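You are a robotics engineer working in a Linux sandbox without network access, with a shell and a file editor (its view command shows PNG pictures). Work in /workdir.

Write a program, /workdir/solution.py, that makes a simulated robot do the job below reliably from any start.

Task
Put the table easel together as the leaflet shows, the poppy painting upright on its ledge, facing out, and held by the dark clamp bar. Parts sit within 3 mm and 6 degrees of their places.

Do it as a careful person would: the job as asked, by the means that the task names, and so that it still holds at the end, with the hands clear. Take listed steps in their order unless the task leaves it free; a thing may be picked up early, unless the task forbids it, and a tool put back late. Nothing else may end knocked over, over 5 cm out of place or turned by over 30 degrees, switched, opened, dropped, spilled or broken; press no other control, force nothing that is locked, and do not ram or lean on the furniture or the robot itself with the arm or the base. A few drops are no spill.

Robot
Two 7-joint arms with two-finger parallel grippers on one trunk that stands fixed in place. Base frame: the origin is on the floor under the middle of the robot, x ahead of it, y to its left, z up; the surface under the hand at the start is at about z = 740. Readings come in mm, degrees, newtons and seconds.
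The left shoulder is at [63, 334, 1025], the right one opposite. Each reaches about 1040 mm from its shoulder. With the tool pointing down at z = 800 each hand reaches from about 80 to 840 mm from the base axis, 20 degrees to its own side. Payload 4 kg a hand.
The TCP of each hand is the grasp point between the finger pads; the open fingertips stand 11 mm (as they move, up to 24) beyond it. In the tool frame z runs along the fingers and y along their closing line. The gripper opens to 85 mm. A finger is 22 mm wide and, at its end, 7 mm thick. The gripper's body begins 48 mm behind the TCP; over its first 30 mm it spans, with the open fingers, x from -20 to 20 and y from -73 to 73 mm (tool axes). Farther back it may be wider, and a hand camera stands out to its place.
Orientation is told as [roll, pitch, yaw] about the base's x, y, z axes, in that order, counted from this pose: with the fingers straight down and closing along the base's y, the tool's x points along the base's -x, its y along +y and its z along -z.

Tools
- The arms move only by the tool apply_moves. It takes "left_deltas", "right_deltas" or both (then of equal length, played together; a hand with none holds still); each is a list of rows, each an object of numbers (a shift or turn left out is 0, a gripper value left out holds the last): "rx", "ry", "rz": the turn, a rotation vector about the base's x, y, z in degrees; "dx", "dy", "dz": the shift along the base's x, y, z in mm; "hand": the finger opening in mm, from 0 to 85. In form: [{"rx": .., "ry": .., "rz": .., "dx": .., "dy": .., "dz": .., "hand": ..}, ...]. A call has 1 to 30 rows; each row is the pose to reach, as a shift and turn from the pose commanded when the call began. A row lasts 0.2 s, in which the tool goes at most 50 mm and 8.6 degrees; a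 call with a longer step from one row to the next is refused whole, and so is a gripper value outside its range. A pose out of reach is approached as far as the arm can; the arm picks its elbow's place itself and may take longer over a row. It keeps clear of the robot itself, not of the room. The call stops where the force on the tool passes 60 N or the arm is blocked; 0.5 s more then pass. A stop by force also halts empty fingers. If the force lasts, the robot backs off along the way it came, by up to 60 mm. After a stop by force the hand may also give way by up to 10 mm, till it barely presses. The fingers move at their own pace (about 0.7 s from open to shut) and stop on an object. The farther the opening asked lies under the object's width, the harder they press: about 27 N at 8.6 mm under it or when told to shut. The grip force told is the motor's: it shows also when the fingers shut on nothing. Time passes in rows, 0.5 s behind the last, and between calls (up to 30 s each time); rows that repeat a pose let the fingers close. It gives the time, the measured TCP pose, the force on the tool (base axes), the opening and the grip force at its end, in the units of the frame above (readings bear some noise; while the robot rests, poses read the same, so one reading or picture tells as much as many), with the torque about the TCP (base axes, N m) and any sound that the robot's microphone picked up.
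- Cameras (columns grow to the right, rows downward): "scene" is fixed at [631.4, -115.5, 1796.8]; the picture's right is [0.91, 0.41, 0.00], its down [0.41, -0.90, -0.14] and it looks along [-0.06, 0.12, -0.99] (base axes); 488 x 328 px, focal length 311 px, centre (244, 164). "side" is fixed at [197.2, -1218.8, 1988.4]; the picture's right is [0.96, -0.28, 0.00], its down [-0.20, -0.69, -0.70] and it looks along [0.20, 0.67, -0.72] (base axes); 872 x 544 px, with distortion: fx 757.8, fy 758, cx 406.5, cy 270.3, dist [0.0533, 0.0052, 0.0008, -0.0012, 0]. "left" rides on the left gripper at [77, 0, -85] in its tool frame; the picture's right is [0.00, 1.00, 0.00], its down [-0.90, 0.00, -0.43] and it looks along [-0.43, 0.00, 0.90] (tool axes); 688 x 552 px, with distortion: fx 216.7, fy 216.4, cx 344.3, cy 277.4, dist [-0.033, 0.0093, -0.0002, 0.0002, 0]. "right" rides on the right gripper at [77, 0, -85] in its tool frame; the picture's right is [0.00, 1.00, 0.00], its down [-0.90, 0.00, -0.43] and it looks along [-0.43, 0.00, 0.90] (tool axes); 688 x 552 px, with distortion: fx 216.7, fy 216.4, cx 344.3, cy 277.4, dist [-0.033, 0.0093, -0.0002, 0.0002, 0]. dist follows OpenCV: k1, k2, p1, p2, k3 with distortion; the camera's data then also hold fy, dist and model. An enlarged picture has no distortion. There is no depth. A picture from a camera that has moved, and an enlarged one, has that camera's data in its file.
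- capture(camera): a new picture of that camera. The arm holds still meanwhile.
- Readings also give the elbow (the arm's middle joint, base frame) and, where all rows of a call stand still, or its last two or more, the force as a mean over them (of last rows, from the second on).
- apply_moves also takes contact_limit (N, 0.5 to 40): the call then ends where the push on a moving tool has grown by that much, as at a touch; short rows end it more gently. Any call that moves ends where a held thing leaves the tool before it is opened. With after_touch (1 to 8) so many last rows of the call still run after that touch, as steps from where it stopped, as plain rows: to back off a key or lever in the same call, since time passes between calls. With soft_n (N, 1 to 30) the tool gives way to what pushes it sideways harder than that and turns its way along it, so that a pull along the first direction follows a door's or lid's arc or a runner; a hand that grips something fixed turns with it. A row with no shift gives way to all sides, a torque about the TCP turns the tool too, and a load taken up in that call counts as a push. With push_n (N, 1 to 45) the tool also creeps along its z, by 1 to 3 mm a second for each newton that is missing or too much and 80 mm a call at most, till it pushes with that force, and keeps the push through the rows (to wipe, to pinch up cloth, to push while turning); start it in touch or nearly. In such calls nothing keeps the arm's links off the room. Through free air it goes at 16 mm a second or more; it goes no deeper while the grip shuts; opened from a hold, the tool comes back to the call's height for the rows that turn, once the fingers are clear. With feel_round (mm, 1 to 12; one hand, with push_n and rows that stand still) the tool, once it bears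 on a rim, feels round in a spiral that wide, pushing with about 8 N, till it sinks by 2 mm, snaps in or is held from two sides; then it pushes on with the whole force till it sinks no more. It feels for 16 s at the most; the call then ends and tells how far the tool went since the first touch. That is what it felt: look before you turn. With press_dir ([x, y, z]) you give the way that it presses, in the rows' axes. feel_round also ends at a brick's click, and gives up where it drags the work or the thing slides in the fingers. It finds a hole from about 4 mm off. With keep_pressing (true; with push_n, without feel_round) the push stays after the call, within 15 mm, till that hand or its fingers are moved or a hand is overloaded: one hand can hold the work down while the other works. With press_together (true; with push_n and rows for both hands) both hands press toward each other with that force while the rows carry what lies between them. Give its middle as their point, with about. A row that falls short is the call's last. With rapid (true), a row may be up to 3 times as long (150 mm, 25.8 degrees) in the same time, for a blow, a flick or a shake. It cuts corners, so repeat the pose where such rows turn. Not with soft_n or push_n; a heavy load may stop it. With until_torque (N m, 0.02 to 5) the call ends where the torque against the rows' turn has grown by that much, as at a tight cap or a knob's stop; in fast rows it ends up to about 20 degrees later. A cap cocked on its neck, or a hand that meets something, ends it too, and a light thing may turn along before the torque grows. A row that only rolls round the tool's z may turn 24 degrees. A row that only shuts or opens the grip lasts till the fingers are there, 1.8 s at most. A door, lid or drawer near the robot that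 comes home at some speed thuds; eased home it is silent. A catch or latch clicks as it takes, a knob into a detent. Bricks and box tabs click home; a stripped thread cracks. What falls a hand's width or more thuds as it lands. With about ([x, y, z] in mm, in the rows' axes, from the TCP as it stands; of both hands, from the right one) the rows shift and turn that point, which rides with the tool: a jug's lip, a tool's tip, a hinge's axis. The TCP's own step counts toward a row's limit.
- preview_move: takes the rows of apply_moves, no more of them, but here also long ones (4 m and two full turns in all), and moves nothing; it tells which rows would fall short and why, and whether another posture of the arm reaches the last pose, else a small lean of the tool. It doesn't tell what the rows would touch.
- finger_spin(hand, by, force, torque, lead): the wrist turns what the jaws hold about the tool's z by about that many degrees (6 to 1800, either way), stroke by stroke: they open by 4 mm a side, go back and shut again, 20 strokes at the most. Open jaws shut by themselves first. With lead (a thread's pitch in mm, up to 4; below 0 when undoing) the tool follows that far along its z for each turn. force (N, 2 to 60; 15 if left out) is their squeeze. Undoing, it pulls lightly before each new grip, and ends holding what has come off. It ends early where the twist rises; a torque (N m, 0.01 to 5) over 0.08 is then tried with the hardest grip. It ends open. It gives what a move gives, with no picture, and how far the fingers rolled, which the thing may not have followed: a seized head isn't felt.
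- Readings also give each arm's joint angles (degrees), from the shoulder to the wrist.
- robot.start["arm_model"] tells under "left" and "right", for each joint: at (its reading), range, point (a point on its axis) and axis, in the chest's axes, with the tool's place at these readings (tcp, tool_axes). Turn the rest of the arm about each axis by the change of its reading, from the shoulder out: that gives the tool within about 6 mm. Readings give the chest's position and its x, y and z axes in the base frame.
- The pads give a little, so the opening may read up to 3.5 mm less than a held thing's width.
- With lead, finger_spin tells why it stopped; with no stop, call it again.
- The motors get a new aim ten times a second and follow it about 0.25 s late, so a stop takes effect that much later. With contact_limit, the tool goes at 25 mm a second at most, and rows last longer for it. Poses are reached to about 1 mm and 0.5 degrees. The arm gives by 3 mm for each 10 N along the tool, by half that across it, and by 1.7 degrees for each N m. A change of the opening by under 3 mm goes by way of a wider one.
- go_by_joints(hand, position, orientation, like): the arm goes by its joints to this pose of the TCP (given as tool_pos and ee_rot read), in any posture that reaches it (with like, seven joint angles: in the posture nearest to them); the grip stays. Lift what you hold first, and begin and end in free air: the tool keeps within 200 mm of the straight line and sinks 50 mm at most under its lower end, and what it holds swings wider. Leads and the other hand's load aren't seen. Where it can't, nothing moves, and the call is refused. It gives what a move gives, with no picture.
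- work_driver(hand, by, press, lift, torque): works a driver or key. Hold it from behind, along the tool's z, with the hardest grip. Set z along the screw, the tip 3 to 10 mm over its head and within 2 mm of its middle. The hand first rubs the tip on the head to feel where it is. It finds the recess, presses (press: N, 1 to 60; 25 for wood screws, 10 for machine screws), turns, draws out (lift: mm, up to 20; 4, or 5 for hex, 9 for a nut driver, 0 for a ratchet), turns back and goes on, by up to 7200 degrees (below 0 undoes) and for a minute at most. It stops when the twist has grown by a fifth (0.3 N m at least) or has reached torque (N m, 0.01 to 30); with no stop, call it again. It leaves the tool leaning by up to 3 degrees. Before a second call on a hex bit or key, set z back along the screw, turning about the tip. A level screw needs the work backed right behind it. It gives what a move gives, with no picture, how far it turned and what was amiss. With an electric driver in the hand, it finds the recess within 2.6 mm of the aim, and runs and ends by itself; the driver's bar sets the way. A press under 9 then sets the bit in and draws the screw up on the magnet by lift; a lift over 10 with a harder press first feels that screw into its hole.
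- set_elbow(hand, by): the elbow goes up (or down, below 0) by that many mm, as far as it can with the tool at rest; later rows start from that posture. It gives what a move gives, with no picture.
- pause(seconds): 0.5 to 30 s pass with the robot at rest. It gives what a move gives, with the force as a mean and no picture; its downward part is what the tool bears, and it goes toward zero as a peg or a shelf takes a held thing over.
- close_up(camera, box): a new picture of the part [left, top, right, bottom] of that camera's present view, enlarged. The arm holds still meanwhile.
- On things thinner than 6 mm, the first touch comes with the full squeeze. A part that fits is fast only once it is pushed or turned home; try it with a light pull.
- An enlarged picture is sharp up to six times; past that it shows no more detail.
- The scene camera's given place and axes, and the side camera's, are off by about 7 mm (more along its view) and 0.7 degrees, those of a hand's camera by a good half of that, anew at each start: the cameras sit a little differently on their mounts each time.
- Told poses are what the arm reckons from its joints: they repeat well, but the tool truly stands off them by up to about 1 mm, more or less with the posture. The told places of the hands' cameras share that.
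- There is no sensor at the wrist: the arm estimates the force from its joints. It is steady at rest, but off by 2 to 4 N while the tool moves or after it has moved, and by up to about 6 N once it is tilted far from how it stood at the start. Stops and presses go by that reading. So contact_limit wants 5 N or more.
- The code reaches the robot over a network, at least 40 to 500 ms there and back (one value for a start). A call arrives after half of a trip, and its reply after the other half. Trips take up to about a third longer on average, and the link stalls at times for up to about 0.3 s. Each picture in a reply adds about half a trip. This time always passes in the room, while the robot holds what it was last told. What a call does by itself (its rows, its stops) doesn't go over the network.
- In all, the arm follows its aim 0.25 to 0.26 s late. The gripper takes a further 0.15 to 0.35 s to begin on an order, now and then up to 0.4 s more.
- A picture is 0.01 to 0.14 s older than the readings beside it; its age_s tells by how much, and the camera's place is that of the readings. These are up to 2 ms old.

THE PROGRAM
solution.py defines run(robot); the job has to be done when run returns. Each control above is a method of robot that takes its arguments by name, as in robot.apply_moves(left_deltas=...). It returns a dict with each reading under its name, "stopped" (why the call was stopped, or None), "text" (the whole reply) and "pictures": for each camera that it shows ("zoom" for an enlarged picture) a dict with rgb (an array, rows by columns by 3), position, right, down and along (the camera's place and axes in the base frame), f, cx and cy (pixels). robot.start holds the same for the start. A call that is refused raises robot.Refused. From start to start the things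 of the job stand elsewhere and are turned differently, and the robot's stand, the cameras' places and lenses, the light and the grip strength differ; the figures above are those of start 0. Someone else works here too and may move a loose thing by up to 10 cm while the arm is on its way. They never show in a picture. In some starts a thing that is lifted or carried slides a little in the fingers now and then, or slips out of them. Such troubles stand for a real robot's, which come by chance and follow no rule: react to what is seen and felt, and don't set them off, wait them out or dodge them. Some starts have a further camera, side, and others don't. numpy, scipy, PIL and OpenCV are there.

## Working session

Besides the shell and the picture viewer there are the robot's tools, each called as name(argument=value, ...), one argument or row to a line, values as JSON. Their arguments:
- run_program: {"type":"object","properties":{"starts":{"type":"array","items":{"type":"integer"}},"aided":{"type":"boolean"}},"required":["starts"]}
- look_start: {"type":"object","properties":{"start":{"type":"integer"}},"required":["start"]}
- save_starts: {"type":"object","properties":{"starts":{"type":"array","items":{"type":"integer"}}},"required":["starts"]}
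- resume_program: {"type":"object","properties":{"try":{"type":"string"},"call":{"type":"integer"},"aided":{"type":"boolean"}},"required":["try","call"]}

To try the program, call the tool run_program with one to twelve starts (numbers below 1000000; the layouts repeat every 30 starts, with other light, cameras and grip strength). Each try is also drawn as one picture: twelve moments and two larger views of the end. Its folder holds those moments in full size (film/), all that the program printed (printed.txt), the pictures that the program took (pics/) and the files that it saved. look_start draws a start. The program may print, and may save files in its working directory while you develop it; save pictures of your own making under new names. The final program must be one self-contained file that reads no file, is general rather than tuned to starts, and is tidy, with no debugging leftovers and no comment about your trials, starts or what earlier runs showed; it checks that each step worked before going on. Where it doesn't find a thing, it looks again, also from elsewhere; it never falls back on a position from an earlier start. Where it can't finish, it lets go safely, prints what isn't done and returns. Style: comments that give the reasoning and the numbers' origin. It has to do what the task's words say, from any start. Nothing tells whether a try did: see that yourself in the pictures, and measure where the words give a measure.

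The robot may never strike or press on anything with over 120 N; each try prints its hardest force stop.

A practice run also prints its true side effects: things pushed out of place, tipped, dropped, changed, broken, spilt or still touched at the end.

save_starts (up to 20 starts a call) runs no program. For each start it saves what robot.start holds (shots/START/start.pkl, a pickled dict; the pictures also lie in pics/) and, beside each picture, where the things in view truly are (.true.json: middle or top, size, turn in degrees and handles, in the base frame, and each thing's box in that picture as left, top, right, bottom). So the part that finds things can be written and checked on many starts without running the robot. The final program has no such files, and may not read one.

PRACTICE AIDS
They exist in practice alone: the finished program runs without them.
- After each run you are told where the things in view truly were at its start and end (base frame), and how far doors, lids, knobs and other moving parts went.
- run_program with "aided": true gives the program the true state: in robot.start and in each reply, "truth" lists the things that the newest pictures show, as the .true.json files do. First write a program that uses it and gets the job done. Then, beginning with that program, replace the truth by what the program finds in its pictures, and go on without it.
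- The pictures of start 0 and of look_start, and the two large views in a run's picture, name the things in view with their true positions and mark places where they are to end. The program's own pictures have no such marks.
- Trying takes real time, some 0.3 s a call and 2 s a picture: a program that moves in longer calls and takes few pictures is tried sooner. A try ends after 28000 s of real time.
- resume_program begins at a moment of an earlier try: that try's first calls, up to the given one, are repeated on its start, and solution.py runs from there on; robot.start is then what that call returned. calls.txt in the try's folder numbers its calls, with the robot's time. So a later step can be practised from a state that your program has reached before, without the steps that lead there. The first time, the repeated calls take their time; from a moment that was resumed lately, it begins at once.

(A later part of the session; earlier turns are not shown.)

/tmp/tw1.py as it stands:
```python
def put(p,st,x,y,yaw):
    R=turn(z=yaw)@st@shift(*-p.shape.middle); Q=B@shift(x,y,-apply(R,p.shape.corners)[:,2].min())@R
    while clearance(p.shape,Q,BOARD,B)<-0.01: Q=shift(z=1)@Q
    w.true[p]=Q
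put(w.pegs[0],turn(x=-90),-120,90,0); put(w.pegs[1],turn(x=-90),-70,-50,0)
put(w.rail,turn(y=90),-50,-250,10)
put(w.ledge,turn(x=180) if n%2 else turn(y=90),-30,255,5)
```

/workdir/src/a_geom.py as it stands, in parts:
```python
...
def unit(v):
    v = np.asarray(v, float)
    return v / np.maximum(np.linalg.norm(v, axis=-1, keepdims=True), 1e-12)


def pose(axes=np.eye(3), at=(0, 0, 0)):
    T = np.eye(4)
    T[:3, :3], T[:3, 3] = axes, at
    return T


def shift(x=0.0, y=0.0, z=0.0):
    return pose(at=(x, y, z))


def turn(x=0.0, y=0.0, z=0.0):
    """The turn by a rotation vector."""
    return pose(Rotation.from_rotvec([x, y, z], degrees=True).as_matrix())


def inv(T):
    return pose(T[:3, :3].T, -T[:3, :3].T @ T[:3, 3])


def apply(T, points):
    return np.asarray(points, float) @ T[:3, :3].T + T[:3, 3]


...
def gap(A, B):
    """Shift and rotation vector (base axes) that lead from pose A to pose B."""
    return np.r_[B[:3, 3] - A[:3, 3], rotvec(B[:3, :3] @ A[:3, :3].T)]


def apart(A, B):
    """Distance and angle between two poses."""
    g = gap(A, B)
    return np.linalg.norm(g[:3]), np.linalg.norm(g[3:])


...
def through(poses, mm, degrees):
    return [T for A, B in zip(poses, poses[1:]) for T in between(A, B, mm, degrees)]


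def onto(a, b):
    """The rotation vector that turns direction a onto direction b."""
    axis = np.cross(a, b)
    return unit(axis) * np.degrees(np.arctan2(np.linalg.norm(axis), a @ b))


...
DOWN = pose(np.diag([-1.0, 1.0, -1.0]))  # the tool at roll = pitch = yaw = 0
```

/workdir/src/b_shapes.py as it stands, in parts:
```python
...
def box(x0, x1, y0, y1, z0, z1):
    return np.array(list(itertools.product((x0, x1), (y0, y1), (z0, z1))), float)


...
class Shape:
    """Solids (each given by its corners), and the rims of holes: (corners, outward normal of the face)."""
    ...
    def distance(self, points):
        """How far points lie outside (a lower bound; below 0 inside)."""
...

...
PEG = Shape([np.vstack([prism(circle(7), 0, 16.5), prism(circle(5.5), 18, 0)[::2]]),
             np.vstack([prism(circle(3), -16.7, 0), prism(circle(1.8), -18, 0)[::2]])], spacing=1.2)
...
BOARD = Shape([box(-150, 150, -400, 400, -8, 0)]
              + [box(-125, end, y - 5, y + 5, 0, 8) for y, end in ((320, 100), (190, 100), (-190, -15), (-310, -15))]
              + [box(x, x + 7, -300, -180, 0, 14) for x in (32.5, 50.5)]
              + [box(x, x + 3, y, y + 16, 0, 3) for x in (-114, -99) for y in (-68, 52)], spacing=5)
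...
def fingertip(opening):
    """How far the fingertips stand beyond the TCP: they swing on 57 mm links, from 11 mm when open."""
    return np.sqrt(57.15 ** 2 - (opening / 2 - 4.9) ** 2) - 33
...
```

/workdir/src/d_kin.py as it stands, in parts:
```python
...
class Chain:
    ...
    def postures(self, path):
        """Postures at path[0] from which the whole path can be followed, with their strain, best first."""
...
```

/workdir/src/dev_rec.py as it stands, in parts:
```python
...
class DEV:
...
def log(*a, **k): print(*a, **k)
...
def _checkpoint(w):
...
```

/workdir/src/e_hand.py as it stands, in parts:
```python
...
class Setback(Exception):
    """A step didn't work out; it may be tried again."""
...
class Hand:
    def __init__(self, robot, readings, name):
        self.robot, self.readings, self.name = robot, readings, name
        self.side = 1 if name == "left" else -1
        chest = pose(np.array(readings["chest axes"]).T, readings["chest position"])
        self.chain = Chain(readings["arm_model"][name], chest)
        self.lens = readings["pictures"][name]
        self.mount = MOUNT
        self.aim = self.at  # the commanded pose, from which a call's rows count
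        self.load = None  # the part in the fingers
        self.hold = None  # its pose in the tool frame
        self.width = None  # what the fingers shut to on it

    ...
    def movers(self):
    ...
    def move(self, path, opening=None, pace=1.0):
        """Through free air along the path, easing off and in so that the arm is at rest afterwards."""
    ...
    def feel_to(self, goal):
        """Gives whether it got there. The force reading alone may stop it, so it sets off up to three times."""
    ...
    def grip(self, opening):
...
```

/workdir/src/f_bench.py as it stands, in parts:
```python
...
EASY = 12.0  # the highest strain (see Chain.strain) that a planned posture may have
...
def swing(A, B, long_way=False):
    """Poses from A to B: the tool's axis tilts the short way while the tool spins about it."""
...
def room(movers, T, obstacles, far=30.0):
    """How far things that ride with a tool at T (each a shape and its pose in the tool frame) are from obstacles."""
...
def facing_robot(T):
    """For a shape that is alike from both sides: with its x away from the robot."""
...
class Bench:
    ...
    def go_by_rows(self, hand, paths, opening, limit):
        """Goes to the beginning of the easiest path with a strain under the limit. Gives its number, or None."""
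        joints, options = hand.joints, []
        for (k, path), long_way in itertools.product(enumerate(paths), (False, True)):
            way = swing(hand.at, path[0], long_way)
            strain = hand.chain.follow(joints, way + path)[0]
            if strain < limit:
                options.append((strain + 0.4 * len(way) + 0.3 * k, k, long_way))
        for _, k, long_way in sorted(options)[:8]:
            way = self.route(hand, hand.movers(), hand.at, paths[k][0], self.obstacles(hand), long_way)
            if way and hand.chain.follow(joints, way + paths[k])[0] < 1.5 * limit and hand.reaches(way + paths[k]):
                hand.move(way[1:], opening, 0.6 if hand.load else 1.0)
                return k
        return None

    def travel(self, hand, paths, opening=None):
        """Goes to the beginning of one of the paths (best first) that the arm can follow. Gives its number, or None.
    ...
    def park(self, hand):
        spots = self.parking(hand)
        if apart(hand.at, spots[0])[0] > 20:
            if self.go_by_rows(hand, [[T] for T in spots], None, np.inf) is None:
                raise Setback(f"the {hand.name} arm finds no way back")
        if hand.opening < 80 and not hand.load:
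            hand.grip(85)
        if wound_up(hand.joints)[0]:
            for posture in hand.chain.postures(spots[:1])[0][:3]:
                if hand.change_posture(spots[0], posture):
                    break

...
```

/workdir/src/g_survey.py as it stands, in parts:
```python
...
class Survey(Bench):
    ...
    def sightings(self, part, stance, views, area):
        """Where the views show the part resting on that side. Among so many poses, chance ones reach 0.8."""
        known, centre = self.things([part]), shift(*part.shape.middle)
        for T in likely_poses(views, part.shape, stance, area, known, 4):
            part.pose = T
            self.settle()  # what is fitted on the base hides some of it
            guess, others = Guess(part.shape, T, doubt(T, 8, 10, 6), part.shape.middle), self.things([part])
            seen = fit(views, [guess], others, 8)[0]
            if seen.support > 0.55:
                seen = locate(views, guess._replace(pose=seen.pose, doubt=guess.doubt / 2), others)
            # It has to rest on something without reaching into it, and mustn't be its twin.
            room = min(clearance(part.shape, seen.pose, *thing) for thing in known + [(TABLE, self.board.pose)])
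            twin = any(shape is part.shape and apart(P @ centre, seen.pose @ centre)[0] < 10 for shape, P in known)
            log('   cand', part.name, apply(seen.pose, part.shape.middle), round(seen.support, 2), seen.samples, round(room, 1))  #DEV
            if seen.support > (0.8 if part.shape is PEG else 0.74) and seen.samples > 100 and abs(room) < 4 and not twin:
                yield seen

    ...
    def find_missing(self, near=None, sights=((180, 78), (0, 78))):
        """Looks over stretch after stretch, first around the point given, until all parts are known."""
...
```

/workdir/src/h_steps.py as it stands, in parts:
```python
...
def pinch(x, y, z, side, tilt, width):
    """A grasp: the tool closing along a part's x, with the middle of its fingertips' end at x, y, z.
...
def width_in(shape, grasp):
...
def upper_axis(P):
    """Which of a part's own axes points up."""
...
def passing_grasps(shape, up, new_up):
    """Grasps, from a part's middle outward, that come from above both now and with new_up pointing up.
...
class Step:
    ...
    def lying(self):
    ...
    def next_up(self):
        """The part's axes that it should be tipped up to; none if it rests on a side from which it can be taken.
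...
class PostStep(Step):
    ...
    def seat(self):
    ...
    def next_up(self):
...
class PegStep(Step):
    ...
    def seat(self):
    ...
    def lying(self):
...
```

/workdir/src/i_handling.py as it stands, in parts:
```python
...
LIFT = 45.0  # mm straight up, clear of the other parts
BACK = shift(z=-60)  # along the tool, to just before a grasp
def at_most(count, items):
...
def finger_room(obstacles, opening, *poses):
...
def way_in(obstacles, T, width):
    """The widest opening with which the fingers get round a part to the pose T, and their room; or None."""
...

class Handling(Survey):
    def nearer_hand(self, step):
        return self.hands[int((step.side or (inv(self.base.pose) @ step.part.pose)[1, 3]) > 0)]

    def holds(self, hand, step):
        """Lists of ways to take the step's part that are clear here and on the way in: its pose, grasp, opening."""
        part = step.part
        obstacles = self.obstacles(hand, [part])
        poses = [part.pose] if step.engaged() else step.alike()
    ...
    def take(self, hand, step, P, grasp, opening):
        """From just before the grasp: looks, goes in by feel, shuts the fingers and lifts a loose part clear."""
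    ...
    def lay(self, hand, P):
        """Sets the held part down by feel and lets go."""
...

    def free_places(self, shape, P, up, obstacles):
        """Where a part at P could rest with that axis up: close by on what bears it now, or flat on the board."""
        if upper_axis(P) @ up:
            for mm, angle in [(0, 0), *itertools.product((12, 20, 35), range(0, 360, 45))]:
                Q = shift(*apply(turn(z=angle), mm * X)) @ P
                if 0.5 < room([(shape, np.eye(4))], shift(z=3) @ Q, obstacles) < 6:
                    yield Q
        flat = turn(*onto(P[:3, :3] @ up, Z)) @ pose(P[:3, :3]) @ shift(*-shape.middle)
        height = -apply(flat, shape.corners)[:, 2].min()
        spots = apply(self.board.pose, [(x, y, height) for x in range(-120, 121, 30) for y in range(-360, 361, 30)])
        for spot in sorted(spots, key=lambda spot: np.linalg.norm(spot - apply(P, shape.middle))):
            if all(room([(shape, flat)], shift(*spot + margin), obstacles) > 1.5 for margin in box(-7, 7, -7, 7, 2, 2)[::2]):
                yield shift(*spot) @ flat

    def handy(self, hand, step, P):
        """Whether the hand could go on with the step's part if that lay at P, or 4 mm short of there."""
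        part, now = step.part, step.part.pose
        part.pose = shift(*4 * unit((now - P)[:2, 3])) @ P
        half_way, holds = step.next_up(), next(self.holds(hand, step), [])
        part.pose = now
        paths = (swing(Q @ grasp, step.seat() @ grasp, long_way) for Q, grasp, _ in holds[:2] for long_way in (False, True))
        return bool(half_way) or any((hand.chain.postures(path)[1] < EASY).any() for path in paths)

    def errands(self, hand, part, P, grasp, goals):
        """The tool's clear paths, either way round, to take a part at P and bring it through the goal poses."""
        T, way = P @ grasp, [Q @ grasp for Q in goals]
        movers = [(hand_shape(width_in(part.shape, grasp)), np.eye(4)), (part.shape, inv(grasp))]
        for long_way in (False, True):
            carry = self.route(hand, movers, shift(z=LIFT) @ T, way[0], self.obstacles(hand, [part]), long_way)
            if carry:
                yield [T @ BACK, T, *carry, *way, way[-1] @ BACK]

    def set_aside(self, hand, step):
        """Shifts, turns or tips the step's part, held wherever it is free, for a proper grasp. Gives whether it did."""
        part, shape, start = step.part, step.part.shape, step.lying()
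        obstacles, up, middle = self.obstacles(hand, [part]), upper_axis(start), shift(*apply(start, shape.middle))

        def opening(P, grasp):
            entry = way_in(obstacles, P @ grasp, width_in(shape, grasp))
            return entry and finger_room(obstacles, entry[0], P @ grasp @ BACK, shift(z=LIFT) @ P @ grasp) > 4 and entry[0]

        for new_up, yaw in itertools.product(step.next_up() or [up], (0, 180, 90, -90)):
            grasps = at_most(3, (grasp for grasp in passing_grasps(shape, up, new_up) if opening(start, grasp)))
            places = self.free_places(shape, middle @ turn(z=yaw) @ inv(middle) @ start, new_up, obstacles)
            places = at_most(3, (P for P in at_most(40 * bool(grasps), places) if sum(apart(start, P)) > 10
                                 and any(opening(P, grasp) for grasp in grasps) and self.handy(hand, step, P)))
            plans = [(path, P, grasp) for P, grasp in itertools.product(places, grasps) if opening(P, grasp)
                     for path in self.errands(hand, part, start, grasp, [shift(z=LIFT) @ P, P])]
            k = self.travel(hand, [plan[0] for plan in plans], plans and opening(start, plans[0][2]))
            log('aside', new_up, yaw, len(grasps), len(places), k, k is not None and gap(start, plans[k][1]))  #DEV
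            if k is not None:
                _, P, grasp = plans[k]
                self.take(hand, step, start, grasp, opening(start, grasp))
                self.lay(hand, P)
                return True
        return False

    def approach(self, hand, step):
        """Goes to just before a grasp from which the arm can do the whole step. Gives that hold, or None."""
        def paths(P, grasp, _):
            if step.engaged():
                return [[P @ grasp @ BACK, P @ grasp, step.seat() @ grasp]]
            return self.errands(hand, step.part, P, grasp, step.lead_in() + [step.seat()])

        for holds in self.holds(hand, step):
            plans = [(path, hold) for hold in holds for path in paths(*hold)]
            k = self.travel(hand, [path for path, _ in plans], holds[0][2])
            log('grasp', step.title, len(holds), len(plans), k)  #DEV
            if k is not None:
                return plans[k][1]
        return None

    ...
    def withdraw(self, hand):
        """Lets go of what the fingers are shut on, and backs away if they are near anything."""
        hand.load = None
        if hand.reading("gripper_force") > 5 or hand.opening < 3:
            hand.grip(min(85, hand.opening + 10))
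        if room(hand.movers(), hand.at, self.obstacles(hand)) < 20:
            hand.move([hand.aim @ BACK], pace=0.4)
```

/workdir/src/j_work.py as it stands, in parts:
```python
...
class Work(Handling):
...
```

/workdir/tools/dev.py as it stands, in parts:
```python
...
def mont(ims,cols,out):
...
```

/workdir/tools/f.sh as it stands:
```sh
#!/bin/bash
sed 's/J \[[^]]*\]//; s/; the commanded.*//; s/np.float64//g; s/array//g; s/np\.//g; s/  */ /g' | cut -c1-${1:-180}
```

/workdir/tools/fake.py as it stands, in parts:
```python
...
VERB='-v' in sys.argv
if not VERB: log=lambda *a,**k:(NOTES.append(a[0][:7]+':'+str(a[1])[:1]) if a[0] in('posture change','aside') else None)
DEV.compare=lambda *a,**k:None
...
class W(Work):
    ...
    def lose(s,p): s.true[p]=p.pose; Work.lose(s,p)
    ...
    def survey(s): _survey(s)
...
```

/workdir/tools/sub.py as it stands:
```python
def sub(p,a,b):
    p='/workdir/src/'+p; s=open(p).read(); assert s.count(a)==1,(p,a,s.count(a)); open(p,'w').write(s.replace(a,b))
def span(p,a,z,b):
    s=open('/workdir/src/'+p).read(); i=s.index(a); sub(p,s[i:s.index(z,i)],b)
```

```bash
cd /workdir && export OMP_NUM_THREADS=1; (TWEAK="$(cat /tmp/tw1.py)" timeout 200 python3 -u tools/fake.py 19 -v > /tmp/f1.txt 2>&1 & TWEAK="$(cat /tmp/tw1.py)" timeout 90 python3 -u tools/fake.py 0 -v > /tmp/f2.txt 2>&1; wait); grep -m1 -B22 "no way back" /tmp/f1.txt | bash tools/f.sh 170; echo; grep "aside\|^The" /tmp/f2.txt | head -24 | bash tools/f.sh 170
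```

```text
 r [ 439. -405. 1088.] [ 0. 0. 135.] [-56. 19. -62. 86. 17. 85. -51.] 
 r [ 439. -405. 1088.] [ 0. 0. 135.] [-56. 19. -62. 86. 17. 85. -51.] 85.0
aside [1. 0. 0.] 0 0 0 None False
aside [1. 0. 0.] 180 0 0 None False
aside [1. 0. 0.] 90 0 0 None False
aside [1. 0. 0.] -90 0 0 None False
posture change left 10.257062481717027 [-60.7 24.39 -73.89 85.94 23.4 87.14 167.06]
 l [ 438. 405. 1088.] [ -0. 0. -90.] [ 5. 10. 20. 88. -3. 83. -75.] 
 l [ 438. 405. 1088.] [0. 0. 0.] [-61. 24. -74. 86. 23. 87. 167.] 
 l [388. 55. 822.] [ 0. -45. -0.] [ 42. 45. -36. 134. 103. 67. 16.] 28.0
aside [-1. -0. -0.] 0 3 3 2 [ 0. 150. -11. 0. 90. 0.]
 l [398. 55. 812.] [ 0. -45. -0.] [ 41. 47. -35. 134. 106. 67. 15.] 28.0
 l [430. 55. 780.] [ 0. -45. -0.] [ 38. 53. -31. 131. 113. 66. 14.] 
 l [430. 55. 780.] [ 0. -45. -0.] [ 38. 53. -31. 131. 113. 66. 14.] 12.0
 l [430. 55. 825.] [ 0. -45. -0.] [ 37. 45. -34. 131. 107. 63. 22.] 
 l [464. 205. 820.] [ 0. 45. -0.] [ -8. 73. -52. 60. 27. 104. 143.] 
 l [464. 205. 775.] [ 0. 45. -0.] [ -8. 77. -50. 60. 29. 101. 144.] 
 l [464. 205. 775.] [ 0. 45. -0.] [ -8. 77. -50. 60. 29. 101. 144.] 22.0
 l [506. 205. 817.] [ 0. 45. -0.] [ -4. 77. -50. 45. 28. 112. 148.] 
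The left peg: it had to be set down otherwise first.
 l [549. 205. 860.] [ 0. 45. -0.] [ 5. 80. -39. 19. 23. 117. 159.] 
posture change left 0.0 [-56.49 19.67 -63.12 86.06 17.54 84.99 -96.8 ]
The left peg: the left arm finds no way back.

aside [1. 0. 0.] 0 0 0 None False
aside [1. 0. 0.] 180 0 0 None False
aside [1. 0. 0.] 90 0 0 None False
aside [1. 0. 0.] -90 0 0 None False
aside [-1. -0. -0.] 0 3 0 None False
aside [-1. -0. -0.] 180 3 3 3 [ 0. 30. -11. -127.28 0. 127.28]
The left peg: it had to be set down otherwise first.
aside [1. 0. 0.] 0 0 0 None False
aside [1. 0. 0.] 180 0 0 None False
aside [1. 0. 0.] 90 0 0 None False
aside [1. 0. 0.] -90 0 0 None False
aside [-1. -0. -0.] 0 3 0 None False
aside [-1. -0. -0.] 180 3 3 1 [ -20. 50. -11. -127.28 0. 127.28]
The right peg: it had to be set down otherwise first.
aside [0. 1. 0.] 0 3 3 0 [-31.35 30.44 81. 89.66 7.84 0. ]
The ledge: it had to be set down otherwise first.
aside [0. 0. 1.] 0 3 0 None False
aside [0. 0. 1.] 180 3 2 None False
aside [0. 0. 1.] 90 3 0 None False
aside [0. 0. 1.] -90 3 0 None False
aside [0. 0. 1.] 0 3 0 None False
aside [0. 0. 1.] 180 3 2 None False
aside [0. 0. 1.] 90 3 0 None False
aside [0. 0. 1.] -90 3 0 None False
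```

```bash
cd /workdir && cat > /tmp/e.py <<'EOF'
exec(open('/workdir/tools/sub.py').read())
span('i_handling.py','    def free_places','    def errands','''    def free_places(self, shape, P, up, obstacles):
        """Where a part at P could rest with that axis up: close by on what bears it now, else anywhere on the board."""
        if upper_axis(P) @ up:
            for mm, angle in [(0, 0), *itertools.product((12, 20, 35), range(0, 360, 45))]:
                Q = shift(*apply(turn(z=angle), mm * X)) @ P
                if 0.5 < room([(shape, Q)], shift(z=3), obstacles) < 6:
                    yield Q
        flat = turn(*onto(P[:3, :3] @ up, Z)) @ pose(P[:3, :3]) @ shift(*-shape.middle)
        height = -apply(flat, shape.corners)[:, 2].min()
        spots = apply(self.board.pose, [(x, y, height) for x in range(-120, 121, 30) for y in range(-360, 361, 30)])
        margins = box(-7, 7, -7, 7, 2, 2)[::2]
        for spot in sorted(spots, key=lambda spot: np.linalg.norm(spot - apply(P, shape.middle))):
            Q = shift(*spot) @ flat
            raised = apply(shift(z=8) @ inv(self.board.pose) @ Q, shape.cloud)
            borne = raised[BOARD.distance(raised) < 0.5]
            if len(borne) and np.ptp(borne[:, 1]) > 100:  # it bridges two battens
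                Q = shift(z=8) @ Q
            if all(room([(shape, Q)], shift(*margin), obstacles) > 1.5 for margin in margins):
                yield Q

    def passing_holds(self, hand, step, new_up):
        """A few clear grasps, each with its opening, by which the step's part can be set down with that axis up."""
        shape, P, obstacles = step.part.shape, step.lying(), self.obstacles(hand, [step.part])
        holds = ((grasp, roomy_opening(obstacles, shape, P, grasp)) for grasp in passing_grasps(shape, upper_axis(P), new_up))
        return at_most(3, (hold for hold in holds if hold[1]))

    def handy(self, hand, step, P):
        """Whether the hand could go on with the step's part if that lay at P, or 4 mm short of there."""
        part, now = step.part, step.part.pose
        part.pose = shift(*4 * unit((now - P)[:2, 3])) @ P
        paths = [[P @ grasp @ BACK, P @ grasp, shift(z=2 * LIFT) @ P @ grasp] for new_up in step.next_up()
                 for grasp, _ in self.passing_holds(hand, step, new_up)]
        paths += [swing(Q @ grasp, step.seat() @ grasp, long_way)
                  for Q, grasp, _ in next(self.holds(hand, step), [])[:2] for long_way in (False, True)]
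        part.pose = now
        return any((hand.chain.postures(path)[1] < EASY).any() for path in paths)

''')
span('i_handling.py','''        obstacles, up, middle = self.obstacles(hand, [part])''','    def approach','''        obstacles, middle = self.obstacles(hand, [part]), shift(*apply(start, shape.middle))
        # Tipped and turned by half a turn, the part needs only a roll of the wrist.
        yaws = (180, 90, -90, 0) if step.next_up() else (0, 180, 90, -90)
        for yaw, new_up in itertools.product(yaws, step.next_up() or [upper_axis(start)]):
            holds = self.passing_holds(hand, step, new_up)
            if not holds:
                continue
            places = self.free_places(shape, middle @ turn(z=yaw) @ inv(middle) @ start, new_up, obstacles)
            options = ((P, [hold for hold in holds if roomy_opening(obstacles, shape, P, hold[0])])
                       for P in at_most(40, places) if sum(apart(start, P)) > 10)
            options = at_most(3, ((P, usable) for P, usable in options if usable and self.handy(hand, step, P)))
            plans = [(path, P, *hold) for P, usable in options for hold in usable
                     for path in self.errands(hand, part, start, hold[0], [shift(z=LIFT) @ P, P])]
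            k = self.travel(hand, [plan[0] for plan in plans], holds[0][1])
            log('aside', new_up, yaw, len(holds), len(options), k, k is not None and gap(start, plans[k][1]))  #DEV
            if k is not None:
                _, P, *hold = plans[k]
                self.take(hand, step, start, *hold)
                self.lay(hand, P)
                return True
        return False

''')
sub('i_handling.py','''class Handling(''','''def roomy_opening(obstacles, shape, P, grasp):
    """The opening for that grasp on a part at P, if the hand can also draw back and lift there; else None."""
    opening, _ = way_in(obstacles, P @ grasp, width_in(shape, grasp)) or (None, None)
    if opening and finger_room(obstacles, opening, P @ grasp @ BACK, shift(z=LIFT) @ P @ grasp) > 4:
        return opening
    return None


class Handling(''')
sub('i_handling.py','''and backs away if they are near anything."""''','''and backs away if their tips are near anything."""''')
sub('i_handling.py','''        if room(hand.movers(), hand.at, self.obstacles(hand)) < 20:
''','''        tips = Shape([box(-11, 11, -hand.opening / 2 - 7, hand.opening / 2 + 7, -20, 5)], spacing=5)
        if room([(tips, np.eye(4))], hand.pads, self.obstacles(hand)) < 20:
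''')
sub('e_hand.py','''        self.load = None  # the part in the fingers
''','''        self.trail = []  # the way by which it last travelled
        self.load = None  # the part in the fingers
''')
sub('f_bench.py','''                hand.move(way[1:], opening, 0.6 if hand.load else 1.0)
''','''                hand.trail = []
                hand.move(way[1:], opening, 0.6 if hand.load else 1.0)
                hand.trail = way
''')
sub('f_bench.py','''        if apart(hand.at, spots[0])[0] > 20:
            if self.go_by_rows(hand, [[T] for T in spots], None, np.inf) is None:
                raise Setback(f"the {hand.name} arm finds no way back")
''','''        while apart(hand.at, spots[0])[0] > 20 and self.go_by_rows(hand, [[T] for T in spots], None, np.inf) is None:
            back, hand.trail = hand.trail[::-1], []
            if not back or min(room(hand.movers(), T, self.obstacles(hand)) for T in through(back, 20, 6)) < 3:
                raise Setback(f"the {hand.name} arm finds no way back")
            hand.move(back, pace=0.6)
''')
EOF
python3 /tmp/e.py; sed -i "s/(NOTES.append(a\[0\]\[:7\]+':'+str(a\[1\])\[:1\]) if a\[0\] in('posture change','aside') else None)/(NOTES.append('A' if a[5] is not None else 'a') if a[0]=='aside' else None)/" tools/fake.py; export OMP_NUM_THREADS=1; (TWEAK="$(cat /tmp/tw1.py)" timeout 560 python3 tools/fake.py 19 16 > /tmp/f1.txt 2>&1 & TWEAK="$(cat /tmp/tw1.py)" timeout 560 python3 tools/fake.py 0 21 > /tmp/f2.txt 2>&1; wait); cat /tmp/f1.txt /tmp/f2.txt | uniq -c | cut -c1-300
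```

```text
      1 The left peg: it had to be set down otherwise first.
      1 The right peg: it had to be set down otherwise first.
      2 The ledge: it had to be set down otherwise first.
      2 The top rail: it had to be set down otherwise first.
      1 19 ok t=796 calls=247 strain=9.9 cpu=77 |lepo |ripo |lepe gbj A |lepe |ripe A |le A |le A |le |pa gbj gbj |clba |tora A |tora gbj A |tora
      1 The left peg: it had to be set down otherwise first.
      1 The right peg: it had to be set down otherwise first.
      2 The ledge: it had to be set down otherwise first.
      2 The top rail: it had to be set down otherwise first.
      1 16 ok t=876 calls=253 strain=11.9 cpu=101 |lepo |ripo gbj |lepe a gbj A |lepe gbj gbj |ripe gbj A |le gbj A |le a A |le |pa |clba gbj |tora gbj A |tora a gbj gbj gbj a a gbj gbj a A |tora gbj gbj
      1 The left peg: it had to be set down otherwise first.
      1 The right peg: it had to be set down otherwise first.
      2 The ledge: it had to be set down otherwise first.
      2 The top rail: it had to be set down otherwise first.
      1 0 ok t=774 calls=247 strain=9.8 cpu=83 |lepo |ripo |lepe gbj A |lepe |ripe A |le A |le a gbj A gbj |le |pa |clba |tora A |tora gbj A |tora
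      1 The left peg: it had to be set down otherwise first.
      1 The right peg: it had to be set down otherwise first.
      2 The ledge: it had to be set down otherwise first.
      2 The top rail: it had to be set down otherwise first.
      1 21 ok t=810 calls=250 strain=11.6 cpu=83 |lepo |ripo gbj |lepe a A |lepe gbj |ripe A |le A |le A |le |pa |clba |tora gbj A |tora a A |tora SHORT gbj
```

```bash
cd /workdir && cat > /tmp/probe2.py <<'EOF'

def _assemble(w):
    w.survey()
    step=w.steps[5]; hand=w.hands[0]; p=w.painting
    way=1 if w.base.pose[0,3]<520 else -1
    P=facing_robot(p.pose); g=pinch(0,0,98,-1,0,10)
    w.park(w.hands[1])
    w.travel(hand,[[P@g@BACK,P@g]],24)
    w.take(hand,step,P,g,24)
    hand.move([P@shift(0,0,22)@turn(y=14*way)@g],pace=.3)
    hand.grip(85)
    hand.move([shift(z=80)@hand.aim],pace=.4)  if not setattr(hand,'load',None) else 0
    w.lose(p); w.find_missing(w.focus)
    _checkpoint(w)
    P=p.pose
    cs=sorted([apply(P,(0,y,z)) for y in (-90,90) for z in (0,120)],key=lambda c:c[1]-5*c[2])
    c=cs[0]; l=apply(inv(P),c); d=P[:3,:3]@unit([0,-np.sign(l[1]),np.sign(60-l[2])])
    yaw=np.degrees(np.arctan2(d[1],d[0]))
    T=shift(*(c+10*d-(0,0,6)))@turn(z=yaw)@DOWN@shift(z=-fingertip(42))
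    k=w.travel(hand,[[Q@BACK,Q] for Q in (T,T@turn(z=180))],70)
    T=T@turn(z=180*k)
    hand.feel_to(T); hand.grip(0)
    print('OPENING',hand.opening)
    hand.move([shift(z=50)@hand.aim],pace=.3)
    print('OPENING',hand.opening)
    w.robot.capture(camera='right')
    return []
Work.assemble=_assemble
Work.stand_back=lambda w:None
EOF
EXTRA=/tmp/probe2.py python3 tools/build.py dev
```

```text
(no output)
```

run_program(
  starts=[19,21],
  aided=true,
)

```text
start 19: the program ran to its end; ended at 172 s after 70 calls; force stops 0; side effects: easel block is still touched; picture: runs/032_start19/film.png
truly, at the start (base frame, mm): easel post middle [470.0, 219.0, 763.0], turned 86.0 degrees; easel peg middle [465.0, 16.0, 755.0], turned -164.0 degrees; easel post middle [470.0, -289.0, 763.0], turned 93.0 degrees; easel peg middle [465.0, -86.0, 755.0], turned -164.0 degrees; easel ledge middle [542.0, 220.0, 770.0], turned -90.0 degrees; poppy painting middle [615.0, -275.0, 808.0], turned -90.0 degrees; dark clamp bar middle [696.0, 172.0, 759.0], turned 94.0 degrees; easel top rail middle [550.0, -267.0, 763.0], turned -91.0 degrees; easel base middle [575.0, -35.0, 767.0], turned -90.0 degrees; table easel drawing board middle [570.0, -35.0, 751.0], turned -90.0 degrees
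truly, at the end (base frame, mm): easel post middle [470.0, 219.0, 763.0], turned 92.0 degrees; easel peg middle [465.0, 16.0, 755.0], turned -164.0 degrees; easel post middle [470.0, -289.0, 763.0], turned 88.0 degrees; easel peg middle [465.0, -86.0, 755.0], turned -164.0 degrees; easel ledge middle [542.0, 220.0, 770.0], turned -90.0 degrees; poppy painting middle [614.0, -275.0, 857.0], turned -90.0 degrees; dark clamp bar middle [696.0, 172.0, 759.0], turned 94.0 degrees; easel top rail middle [550.0, -267.0, 763.0], turned -91.0 degrees; easel base middle [575.0, -35.0, 767.0], turned -90.0 degrees; table easel drawing board middle [570.0, -35.0, 751.0], turned -90.0 degrees
The easel is together and has been checked.
cpu 85 real 244

start 21: the program ran to its end; ended at 163 s after 69 calls; force stops 0; side effects: easel block is still touched; picture: runs/032_start21/film.png
truly, at the start (base frame, mm): easel post middle [370.0, 269.0, 763.0], turned 86.0 degrees; easel peg middle [365.0, 66.0, 755.0], turned -164.0 degrees; easel post middle [370.0, -239.0, 763.0], turned 94.0 degrees; easel peg middle [365.0, -36.0, 755.0], turned -164.0 degrees; easel ledge middle [442.0, 270.0, 770.0], turned -90.0 degrees; poppy painting middle [515.0, -225.0, 808.0], turned -90.0 degrees; dark clamp bar middle [597.0, 314.0, 759.0], turned 42.0 degrees; easel top rail middle [447.0, -205.0, 761.0], turned -80.0 degrees; easel base middle [475.0, 15.0, 767.0], turned -90.0 degrees; table easel drawing board middle [470.0, 15.0, 751.0], turned -90.0 degrees; table easel leaflet middle [789.0, -3.0, 873.0], turned -81.0 degrees
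truly, at the end (base frame, mm): easel post middle [370.0, 269.0, 763.0], turned 92.0 degrees; easel peg middle [365.0, 66.0, 755.0], turned -164.0 degrees; easel post middle [370.0, -239.0, 763.0], turned 89.0 degrees; easel peg middle [365.0, -36.0, 755.0], turned -164.0 degrees; easel ledge middle [442.0, 270.0, 770.0], turned -90.0 degrees; poppy painting middle [515.0, -225.0, 858.0], turned -90.0 degrees; dark clamp bar middle [597.0, 314.0, 759.0], turned 42.0 degrees; easel top rail middle [447.0, -205.0, 761.0], turned -80.0 degrees; easel base middle [475.0, 15.0, 767.0], turned -90.0 degrees; table easel drawing board middle [470.0, 15.0, 751.0], turned -90.0 degrees; table easel leaflet middle [789.0, -3.0, 873.0], turned -81.0 degrees
The easel is together and has been checked.
cpu 79 real 242
```

```bash
cd /workdir && for s in 19 21; do f=runs/032_start$s/dev.txt; n=$(grep -n "^pick painting" $f | cut -d: -f1); tail -n +$n $f | grep -v "^board\|review" | awk '/cand/{c++; if(c>14) next} {print}' | bash tools/f.sh 150 | tail -34; echo; done
```

```text
pick painting [ 615.07 -274.97 808.46] [-0.22 0. -0.07] (0.94, 152) err [0.07 0.03 0.46]
 #52 t=131.8 r apply [614.6, -274.3, 915.2] [0.1, 0.3, 89.8] F [1.5, 0.2, 0.6] o 24.5 0.1 
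 #53 t=134.7 r apply [614.9, -274.7, 870.3] [0.1, 0.3, 89.8] F [-0.1, 0.7, 1.7] o 24.5 0.1 {'contact_limit': 10}
 #54 t=136.6 r apply [615.0, -274.7, 870.5] [0.1, 0.2, 89.8] F [0.1, 0.0, 1.5] o 9.9 44.2 
 #55 t=138.9 r apply [615.2, -274.0, 915.6] [0.1, 0.2, 89.8] F [1.0, -0.1, -3.5] o 9.9 45.0 
 #56 t=141.7 r apply [585.7, -275.0, 888.9] [-14.1, -0.1, 90.0] F [0.3, -0.1, -1.4] o 9.9 44.9 
 #57 t=144.0 r apply [585.2, -275.4, 889.1] [-14.1, -0.1, 90.0] F [0.6, -0.1, -0.3] o 85.3 0.1 
 #58 t=146.5 r apply [585.5, -275.3, 969.1] [-14.1, -0.1, 90.0] F [1.2, -0.7, -1.7] o 85.3 0.0 
 #60 t=149.3 r apply [516.7, -198.3, 1054.3] [-0.2, 0.1, 90.2] F [0.2, -1.4, -0.5] o 85.3 0.0 
 #63 t=152.2 r apply [627.8, -198.3, 1062.0] [-0.2, 0.1, 90.2] F [-0.7, -1.1, -1.0] o 85.3 0.1 
 cand painting [ 614.53 -274.46 808.46] 0.97 446 0.3
 cand painting [ 614.54 -274.46 808.46] 0.98 446 0.3
 cand painting [ 614.53 -274.46 808.46] 0.98 446 0.3
 cand painting [ 614.52 -254.32 808.23] 0.63 433 -0.7
found painting [ 614.53 -274.46 808.46] [ -0.13 -0.13 -179.97] (0.98, 446) err [-0.47 -0.46 0.46]
CHECKPOINT 64 cpu 85
 #66 t=163.1 r apply [615.0, -357.1, 937.5] [0.0, 0.0, 90.2] F [0.5, 0.1, -0.5] o 70.4 0.0 
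 #67 t=166.3 r apply [614.3, -356.8, 877.0] [0.0, 0.0, 90.2] F [1.2, 0.6, 0.8] o 70.4 0.1 {'contact_limit': 10}
 #68 t=168.8 r apply [614.4, -356.8, 877.3] [0.0, 0.0, 90.2] F [0.8, 0.9, 0.4] o 9.9 44.5 
OPENING 9.9
 #69 t=171.3 r apply [614.4, -357.5, 926.9] [0.0, 0.2, 90.2] F [1.1, 0.7, -2.5] o 9.9 44.6 
OPENING 9.9
The easel is together and has been checked.
cpu 85 real 244

pick painting [ 514.61 -224.18 809.42] [-0.12 0.07 0.13] (0.93, 152) err [-0.39 0.82 1.42]
 #51 t=119.4 r apply [514.3, -224.6, 916.5] [0.0, -0.1, 90.2] F [0.2, 0.4, -1.1] o 23.9 0.0 
 #52 t=122.0 r apply [514.5, -224.0, 871.6] [0.0, -0.1, 90.2] F [-0.3, 1.2, 0.0] o 23.9 0.2 {'contact_limit': 10}
 #53 t=123.6 r apply [514.5, -224.0, 871.6] [0.0, -0.1, 90.2] F [-0.5, 1.1, 0.0] o 9.9 38.7 
 #54 t=125.8 r apply [514.6, -224.1, 916.9] [0.0, -0.1, 90.2] F [0.6, 1.0, -2.6] o 9.9 38.7 
 #55 t=128.6 r apply [543.7, -224.2, 890.0] [13.9, -0.1, 90.2] F [0.7, 0.9, -2.7] o 9.9 38.9 
 #56 t=130.8 r apply [543.9, -224.2, 890.4] [13.8, -0.1, 90.2] F [1.6, 0.4, -1.6] o 85.3 0.0 
 #57 t=133.2 r apply [544.0, -223.8, 970.6] [13.7, -0.1, 90.2] F [0.4, -0.4, -2.1] o 85.3 0.1 
 #59 t=136.1 r apply [446.0, -147.7, 1056.2] [0.1, -0.2, 89.8] F [-0.1, -0.4, -1.8] o 85.3 0.0 
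 #62 t=142.8 r apply [612.6, -300.7, 1056.3] [-0.1, -0.3, -90.1] F [1.4, 0.2, -0.3] o 85.3 0.1 
 cand painting [ 708.09 -133.46 813.49] 0.76 414 8.6
 cand painting [ 515.29 -224.89 809.48] 0.98 396 0.5
 cand painting [ 707.98 -133.45 813.7 ] 0.76 414 8.8
 cand painting [700.59 -80.82 813. ] 0.72 305 9.9
found painting [ 515.29 -224.89 809.48] [0.05 0.05 0.08] (0.98, 396) err [0.29 0.11 1.48]
CHECKPOINT 63 cpu 79
 #65 t=155.0 r apply [515.4, -307.7, 938.5] [-0.1, -0.3, -90.1] F [1.5, 0.5, -0.5] o 70.5 0.1 
 #66 t=158.2 r apply [515.4, -308.1, 878.1] [-0.1, -0.3, -90.1] F [0.3, 0.3, 0.3] o 70.5 0.1 {'contact_limit': 10}
 #67 t=160.6 r apply [515.4, -308.0, 878.3] [-0.1, -0.3, -89.8] F [1.0, 0.6, 0.0] o 9.9 38.4 
OPENING 9.9
 #68 t=163.0 r apply [515.7, -308.2, 928.2] [0.0, -0.2, -89.8] F [0.4, 1.4, -1.8] o 9.9 38.4 
OPENING 9.9
The easel is together and has been checked.
cpu 79 real 242
```

```bash
cd /workdir && python3 - <<'EOF'
exec(open('/workdir/tools/sub.py').read())
sub('g_survey.py','seen.support > (0.8 if part.shape is PEG else 0.74)','seen.support > 0.8')
EOF
sed -i 's/P@shift(0,0,22)@turn(y=14\*way)/P@shift(8*way,0,19)@turn(y=12*way)/' /tmp/probe2.py; EXTRA=/tmp/probe2.py python3 tools/build.py dev
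```

```text
(no output)
```

run_program(
  starts=[19,21],
  aided=true,
)

```text
start 19: the program ran to its end; ended at 301 s after 106 calls; force stops 0; side effects: none; picture: runs/033_start19/film.png
truly, at the start (base frame, mm): easel post middle [470.0, 219.0, 763.0], turned 86.0 degrees; easel peg middle [465.0, 16.0, 755.0], turned -164.0 degrees; easel post middle [470.0, -289.0, 763.0], turned 93.0 degrees; easel peg middle [465.0, -86.0, 755.0], turned -164.0 degrees; easel ledge middle [542.0, 220.0, 770.0], turned -90.0 degrees; poppy painting middle [615.0, -275.0, 808.0], turned -90.0 degrees; dark clamp bar middle [696.0, 172.0, 759.0], turned 94.0 degrees; easel top rail middle [550.0, -267.0, 763.0], turned -91.0 degrees; easel base middle [575.0, -35.0, 767.0], turned -90.0 degrees; table easel drawing board middle [570.0, -35.0, 751.0], turned -90.0 degrees
truly, at the end (base frame, mm): easel post middle [470.0, 219.0, 763.0], turned 99.0 degrees; easel peg middle [465.0, 16.0, 755.0], turned -164.0 degrees; easel post middle [449.0, -285.0, 763.0], turned 1.0 degrees; easel peg middle [465.0, -86.0, 755.0], turned -164.0 degrees; easel ledge middle [542.0, 220.0, 770.0], turned -90.0 degrees; poppy painting middle [518.0, -258.0, 772.0], turned -89.0 degrees; dark clamp bar middle [696.0, 172.0, 759.0], turned 94.0 degrees; easel top rail middle [550.0, -267.0, 763.0], turned -90.0 degrees; easel base middle [575.0, -35.0, 767.0], turned -90.0 degrees; table easel drawing board middle [570.0, -35.0, 751.0], turned -90.0 degrees; table easel leaflet middle [862.0, 47.0, 873.0], turned -90.0 degrees
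The easel is together and has been checked.
cpu 279 real 583

start 21: the program ran to its end; ended at 184 s after 71 calls; force stops 0; side effects: none; picture: runs/033_start21/film.png
truly, at the start (base frame, mm): easel post middle [370.0, 269.0, 763.0], turned 86.0 degrees; easel peg middle [365.0, 66.0, 755.0], turned -164.0 degrees; easel post middle [370.0, -239.0, 763.0], turned 94.0 degrees; easel peg middle [365.0, -36.0, 755.0], turned -164.0 degrees; easel ledge middle [442.0, 270.0, 770.0], turned -90.0 degrees; poppy painting middle [515.0, -225.0, 808.0], turned -90.0 degrees; dark clamp bar middle [597.0, 314.0, 759.0], turned 42.0 degrees; easel top rail middle [447.0, -205.0, 761.0], turned -80.0 degrees; easel base middle [475.0, 15.0, 767.0], turned -90.0 degrees; table easel drawing board middle [470.0, 15.0, 751.0], turned -90.0 degrees; table easel leaflet middle [789.0, -3.0, 873.0], turned -81.0 degrees
truly, at the end (base frame, mm): easel post middle [370.0, 269.0, 763.0], turned 77.0 degrees; easel peg middle [365.0, 66.0, 755.0], turned -164.0 degrees; easel post middle [370.0, -239.0, 763.0], turned 102.0 degrees; easel peg middle [365.0, -36.0, 755.0], turned -164.0 degrees; easel ledge middle [442.0, 270.0, 770.0], turned -90.0 degrees; poppy painting middle [590.0, -224.0, 753.0], turned -89.0 degrees; dark clamp bar middle [597.0, 314.0, 759.0], turned 42.0 degrees; easel top rail middle [447.0, -205.0, 761.0], turned -80.0 degrees; easel base middle [475.0, 15.0, 767.0], turned -90.0 degrees; table easel drawing board middle [470.0, 15.0, 751.0], turned -90.0 degrees; table easel leaflet middle [789.0, -3.0, 873.0], turned -81.0 degrees
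Not done: left post, right post, left peg, right peg, ledge, painting, clamp bar, top rail (the right arm fell short).
cpu 98 real 292
```

```bash
cd /workdir && for s in 19 21; do f=runs/033_start$s/dev.txt; n=$(grep -n "^pick painting" $f | cut -d: -f1); tail -n +$((n+6)) $f | grep -v "^board\|review" | awk '/cand/{if($(NF-2)<0.7) next} {print}' | bash tools/f.sh 150 | tail -24; echo; done
```

```text
 #77 t=199.9 l apply [577.0, 108.5, 1063.1] [-0.2, -0.1, -90.2] F [-1.2, 1.8, -0.6] o 85.3 0.0 
found top rail NOT FOUND
 #80 t=233.5 l apply [437.9, 405.2, 1088.3] [-0.2, -0.1, -90.2] F [0.4, 1.3, 0.4] o 85.3 0.1 
 #82 t=235.9 r apply [486.1, -358.2, 1055.4] [-0.1, -0.1, 89.9] F [-0.7, -0.6, -0.4] o 85.3 0.0 
 #85 t=238.8 r apply [597.2, -358.3, 1062.6] [-0.1, -0.1, 89.9] F [-0.1, 0.2, -1.3] o 85.3 0.0 
 #88 t=245.7 r apply [486.6, -111.9, 1054.9] [-0.1, 0.2, -89.9] F [1.0, -0.8, -1.2] o 85.3 0.0 
 #91 t=248.6 r apply [597.5, -112.1, 1062.7] [-0.1, 0.2, -89.9] F [-0.2, -0.4, -1.7] o 85.3 0.0 
 #94 t=252.8 r apply [438.6, -404.7, 1088.4] [-0.1, 0.1, -134.8] F [1.3, 1.3, 0.7] o 85.3 0.0 
 #96 t=255.4 l apply [486.3, 287.6, 1055.3] [-0.2, -0.1, -90.2] F [0.3, 2.3, -0.5] o 85.3 0.1 
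 #99 t=258.4 l apply [597.2, 287.7, 1062.9] [-0.2, -0.1, -90.2] F [-0.8, 2.8, 0.0] o 85.3 0.0 
 cand top rail [ 608.36 -260.24 787.43] 0.8 201 3.1
 cand top rail [ 608.32 -260.28 787.79] 0.78 201 3.2
 cand top rail [ 608.34 -260.3 787.72] 0.79 202 3.1
 cand top rail [ 608.32 -260.23 787.82] 0.79 201 3.1
found top rail [ 608.36 -260.24 787.43] [ 4.77 97.59 5.98] (0.8, 201) err [58.36 6.76 24.43]
CHECKPOINT 100 cpu 279
 #102 t=292.9 r apply [587.7, -355.8, 865.7] [-0.1, 0.1, 134.5] F [1.2, -1.0, -0.4] o 70.4 0.1 
 #103 t=296.2 r apply [587.7, -355.7, 805.4] [0.0, 0.1, 134.5] F [0.6, -0.6, 0.9] o 70.4 0.0 {'contact_limit': 10}
 #104 t=298.4 r apply [587.8, -356.0, 805.9] [-0.1, 0.2, 134.5] F [0.7, -0.3, -1.2] o 0.0 32.1 
OPENING 0.0
 #105 t=300.9 r apply [587.7, -356.4, 855.3] [-0.1, 0.2, 134.5] F [0.7, 0.9, -1.7] o 0.0 32.0 
OPENING 0.0
The easel is together and has been checked.
cpu 279 real 583

 cand painting [ 708.24 -133.38 813.39] 0.78 412 9.0
 cand painting [ 708.04 -133.38 813.78] 0.79 412 9.4
 cand painting [703.28 -79.72 815.34] 0.88 302 12.7
 cand painting [706.73 -78.66 805.5 ] 0.82 309 2.4
 cand painting [ 708.07 -133.38 813.71] 0.79 412 9.3
 cand painting [ 717.02 -133. 803.1 ] 0.73 424 -0.9
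 cand painting [707.56 -78.47 804.23] 0.74 310 1.7
 cand painting [705.2 -78.99 798.06] 0.77 315 -4.6
 cand painting [ 591.19 -224.02 753.65] 1.0 488 -1.6
 cand painting [ 591.19 -224.02 753.65] 1.0 488 -1.6
 cand painting [ 772.74 -130.62 748.43] 0.76 391 -7.1
 cand painting [ 772.15 -130.68 748.56] 0.7 391 -3.2
found painting [ 591.19 -224.02 753.65] [-0.52 92.76 0.38] (1.0, 488) err [ 1.19 -0.02 0.65]
CHECKPOINT 63 cpu 98
 #65 t=173.8 r apply [539.1, -307.7, 832.4] [-0.2, 0.0, -134.5] F [1.2, 0.1, -0.3] o 70.5 0.1 
 #66 t=177.4 r apply [538.7, -307.8, 777.7] [-0.9, 0.0, -134.5] F [1.0, -0.8, 1.2] o 70.5 0.4 {'contact_limit': 10} stopped in row 13 (right hand): th
 #67 t=178.7 r apply [538.0, -307.4, 777.5] [-0.7, 0.0, -134.4] F [-0.2, -0.5, 1.1] o 70.5 0.2 {'contact_limit': 10} stopped in row 3 (right hand): th
 #68 t=180.0 r apply [538.2, -307.4, 777.5] [-0.6, 0.0, -134.2] F [0.0, 0.0, 0.7] o 70.5 0.4 {'contact_limit': 10} stopped in row 3 (right hand): the 
 #69 t=182.0 r apply [541.8, -308.6, 781.9] [0.0, 0.1, -134.4] F [2.7, -0.5, 8.3] o 0.0 29.2 
OPENING 0.0
 #70 t=183.1 r apply [539.0, -307.5, 782.1] [-0.5, -0.2, -134.4] F [0.7, -0.1, -0.4] o 0.0 30.8 stopped in row 3 (right hand): the held thing left the
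 #71 t=184.1 r apply [539.1, -307.5, 782.2] [-0.5, -0.2, -134.4] F [0.7, -0.2, -0.3] o 0.0 31.6 
Not done: left post, right post, left peg, right peg, ledge, painting, clamp bar, top rail (the right arm fell short).
cpu 98 real 292
```

```bash
cd /workdir && grep "found painting" runs/033_start19/dev.txt | bash tools/f.sh; export OMP_NUM_THREADS=1; python3 - <<'EOF'
import sys; sys.argv=['x']
exec(open('/workdir/tools/dev.py').read())
ims=[]
for s in (19,21):
    L=pickle.load(open(f'runs/033_start{s}/log.pkl','rb'))['calls']
    z=[(i,c) for i,c in enumerate(L) if c[0]=='close_up' and i>56]
    ims+=[np.asarray(c[2]['pictures']['zoom']['rgb']) for i,c in z[:2]]
mont(ims,2,'v/a.png')
EOF
```

```text
found painting [ 614.41 -274.79 809.18] [ 0.01 -0.27 -179.98] (0.96, 398) err [-0.59 0.21 1.18]
found painting [ 536.63 -274.93 775.62] [ 140.95 -0.07 -111.52] (0.99, 488) err [-0.37 0.07 0.62]
```

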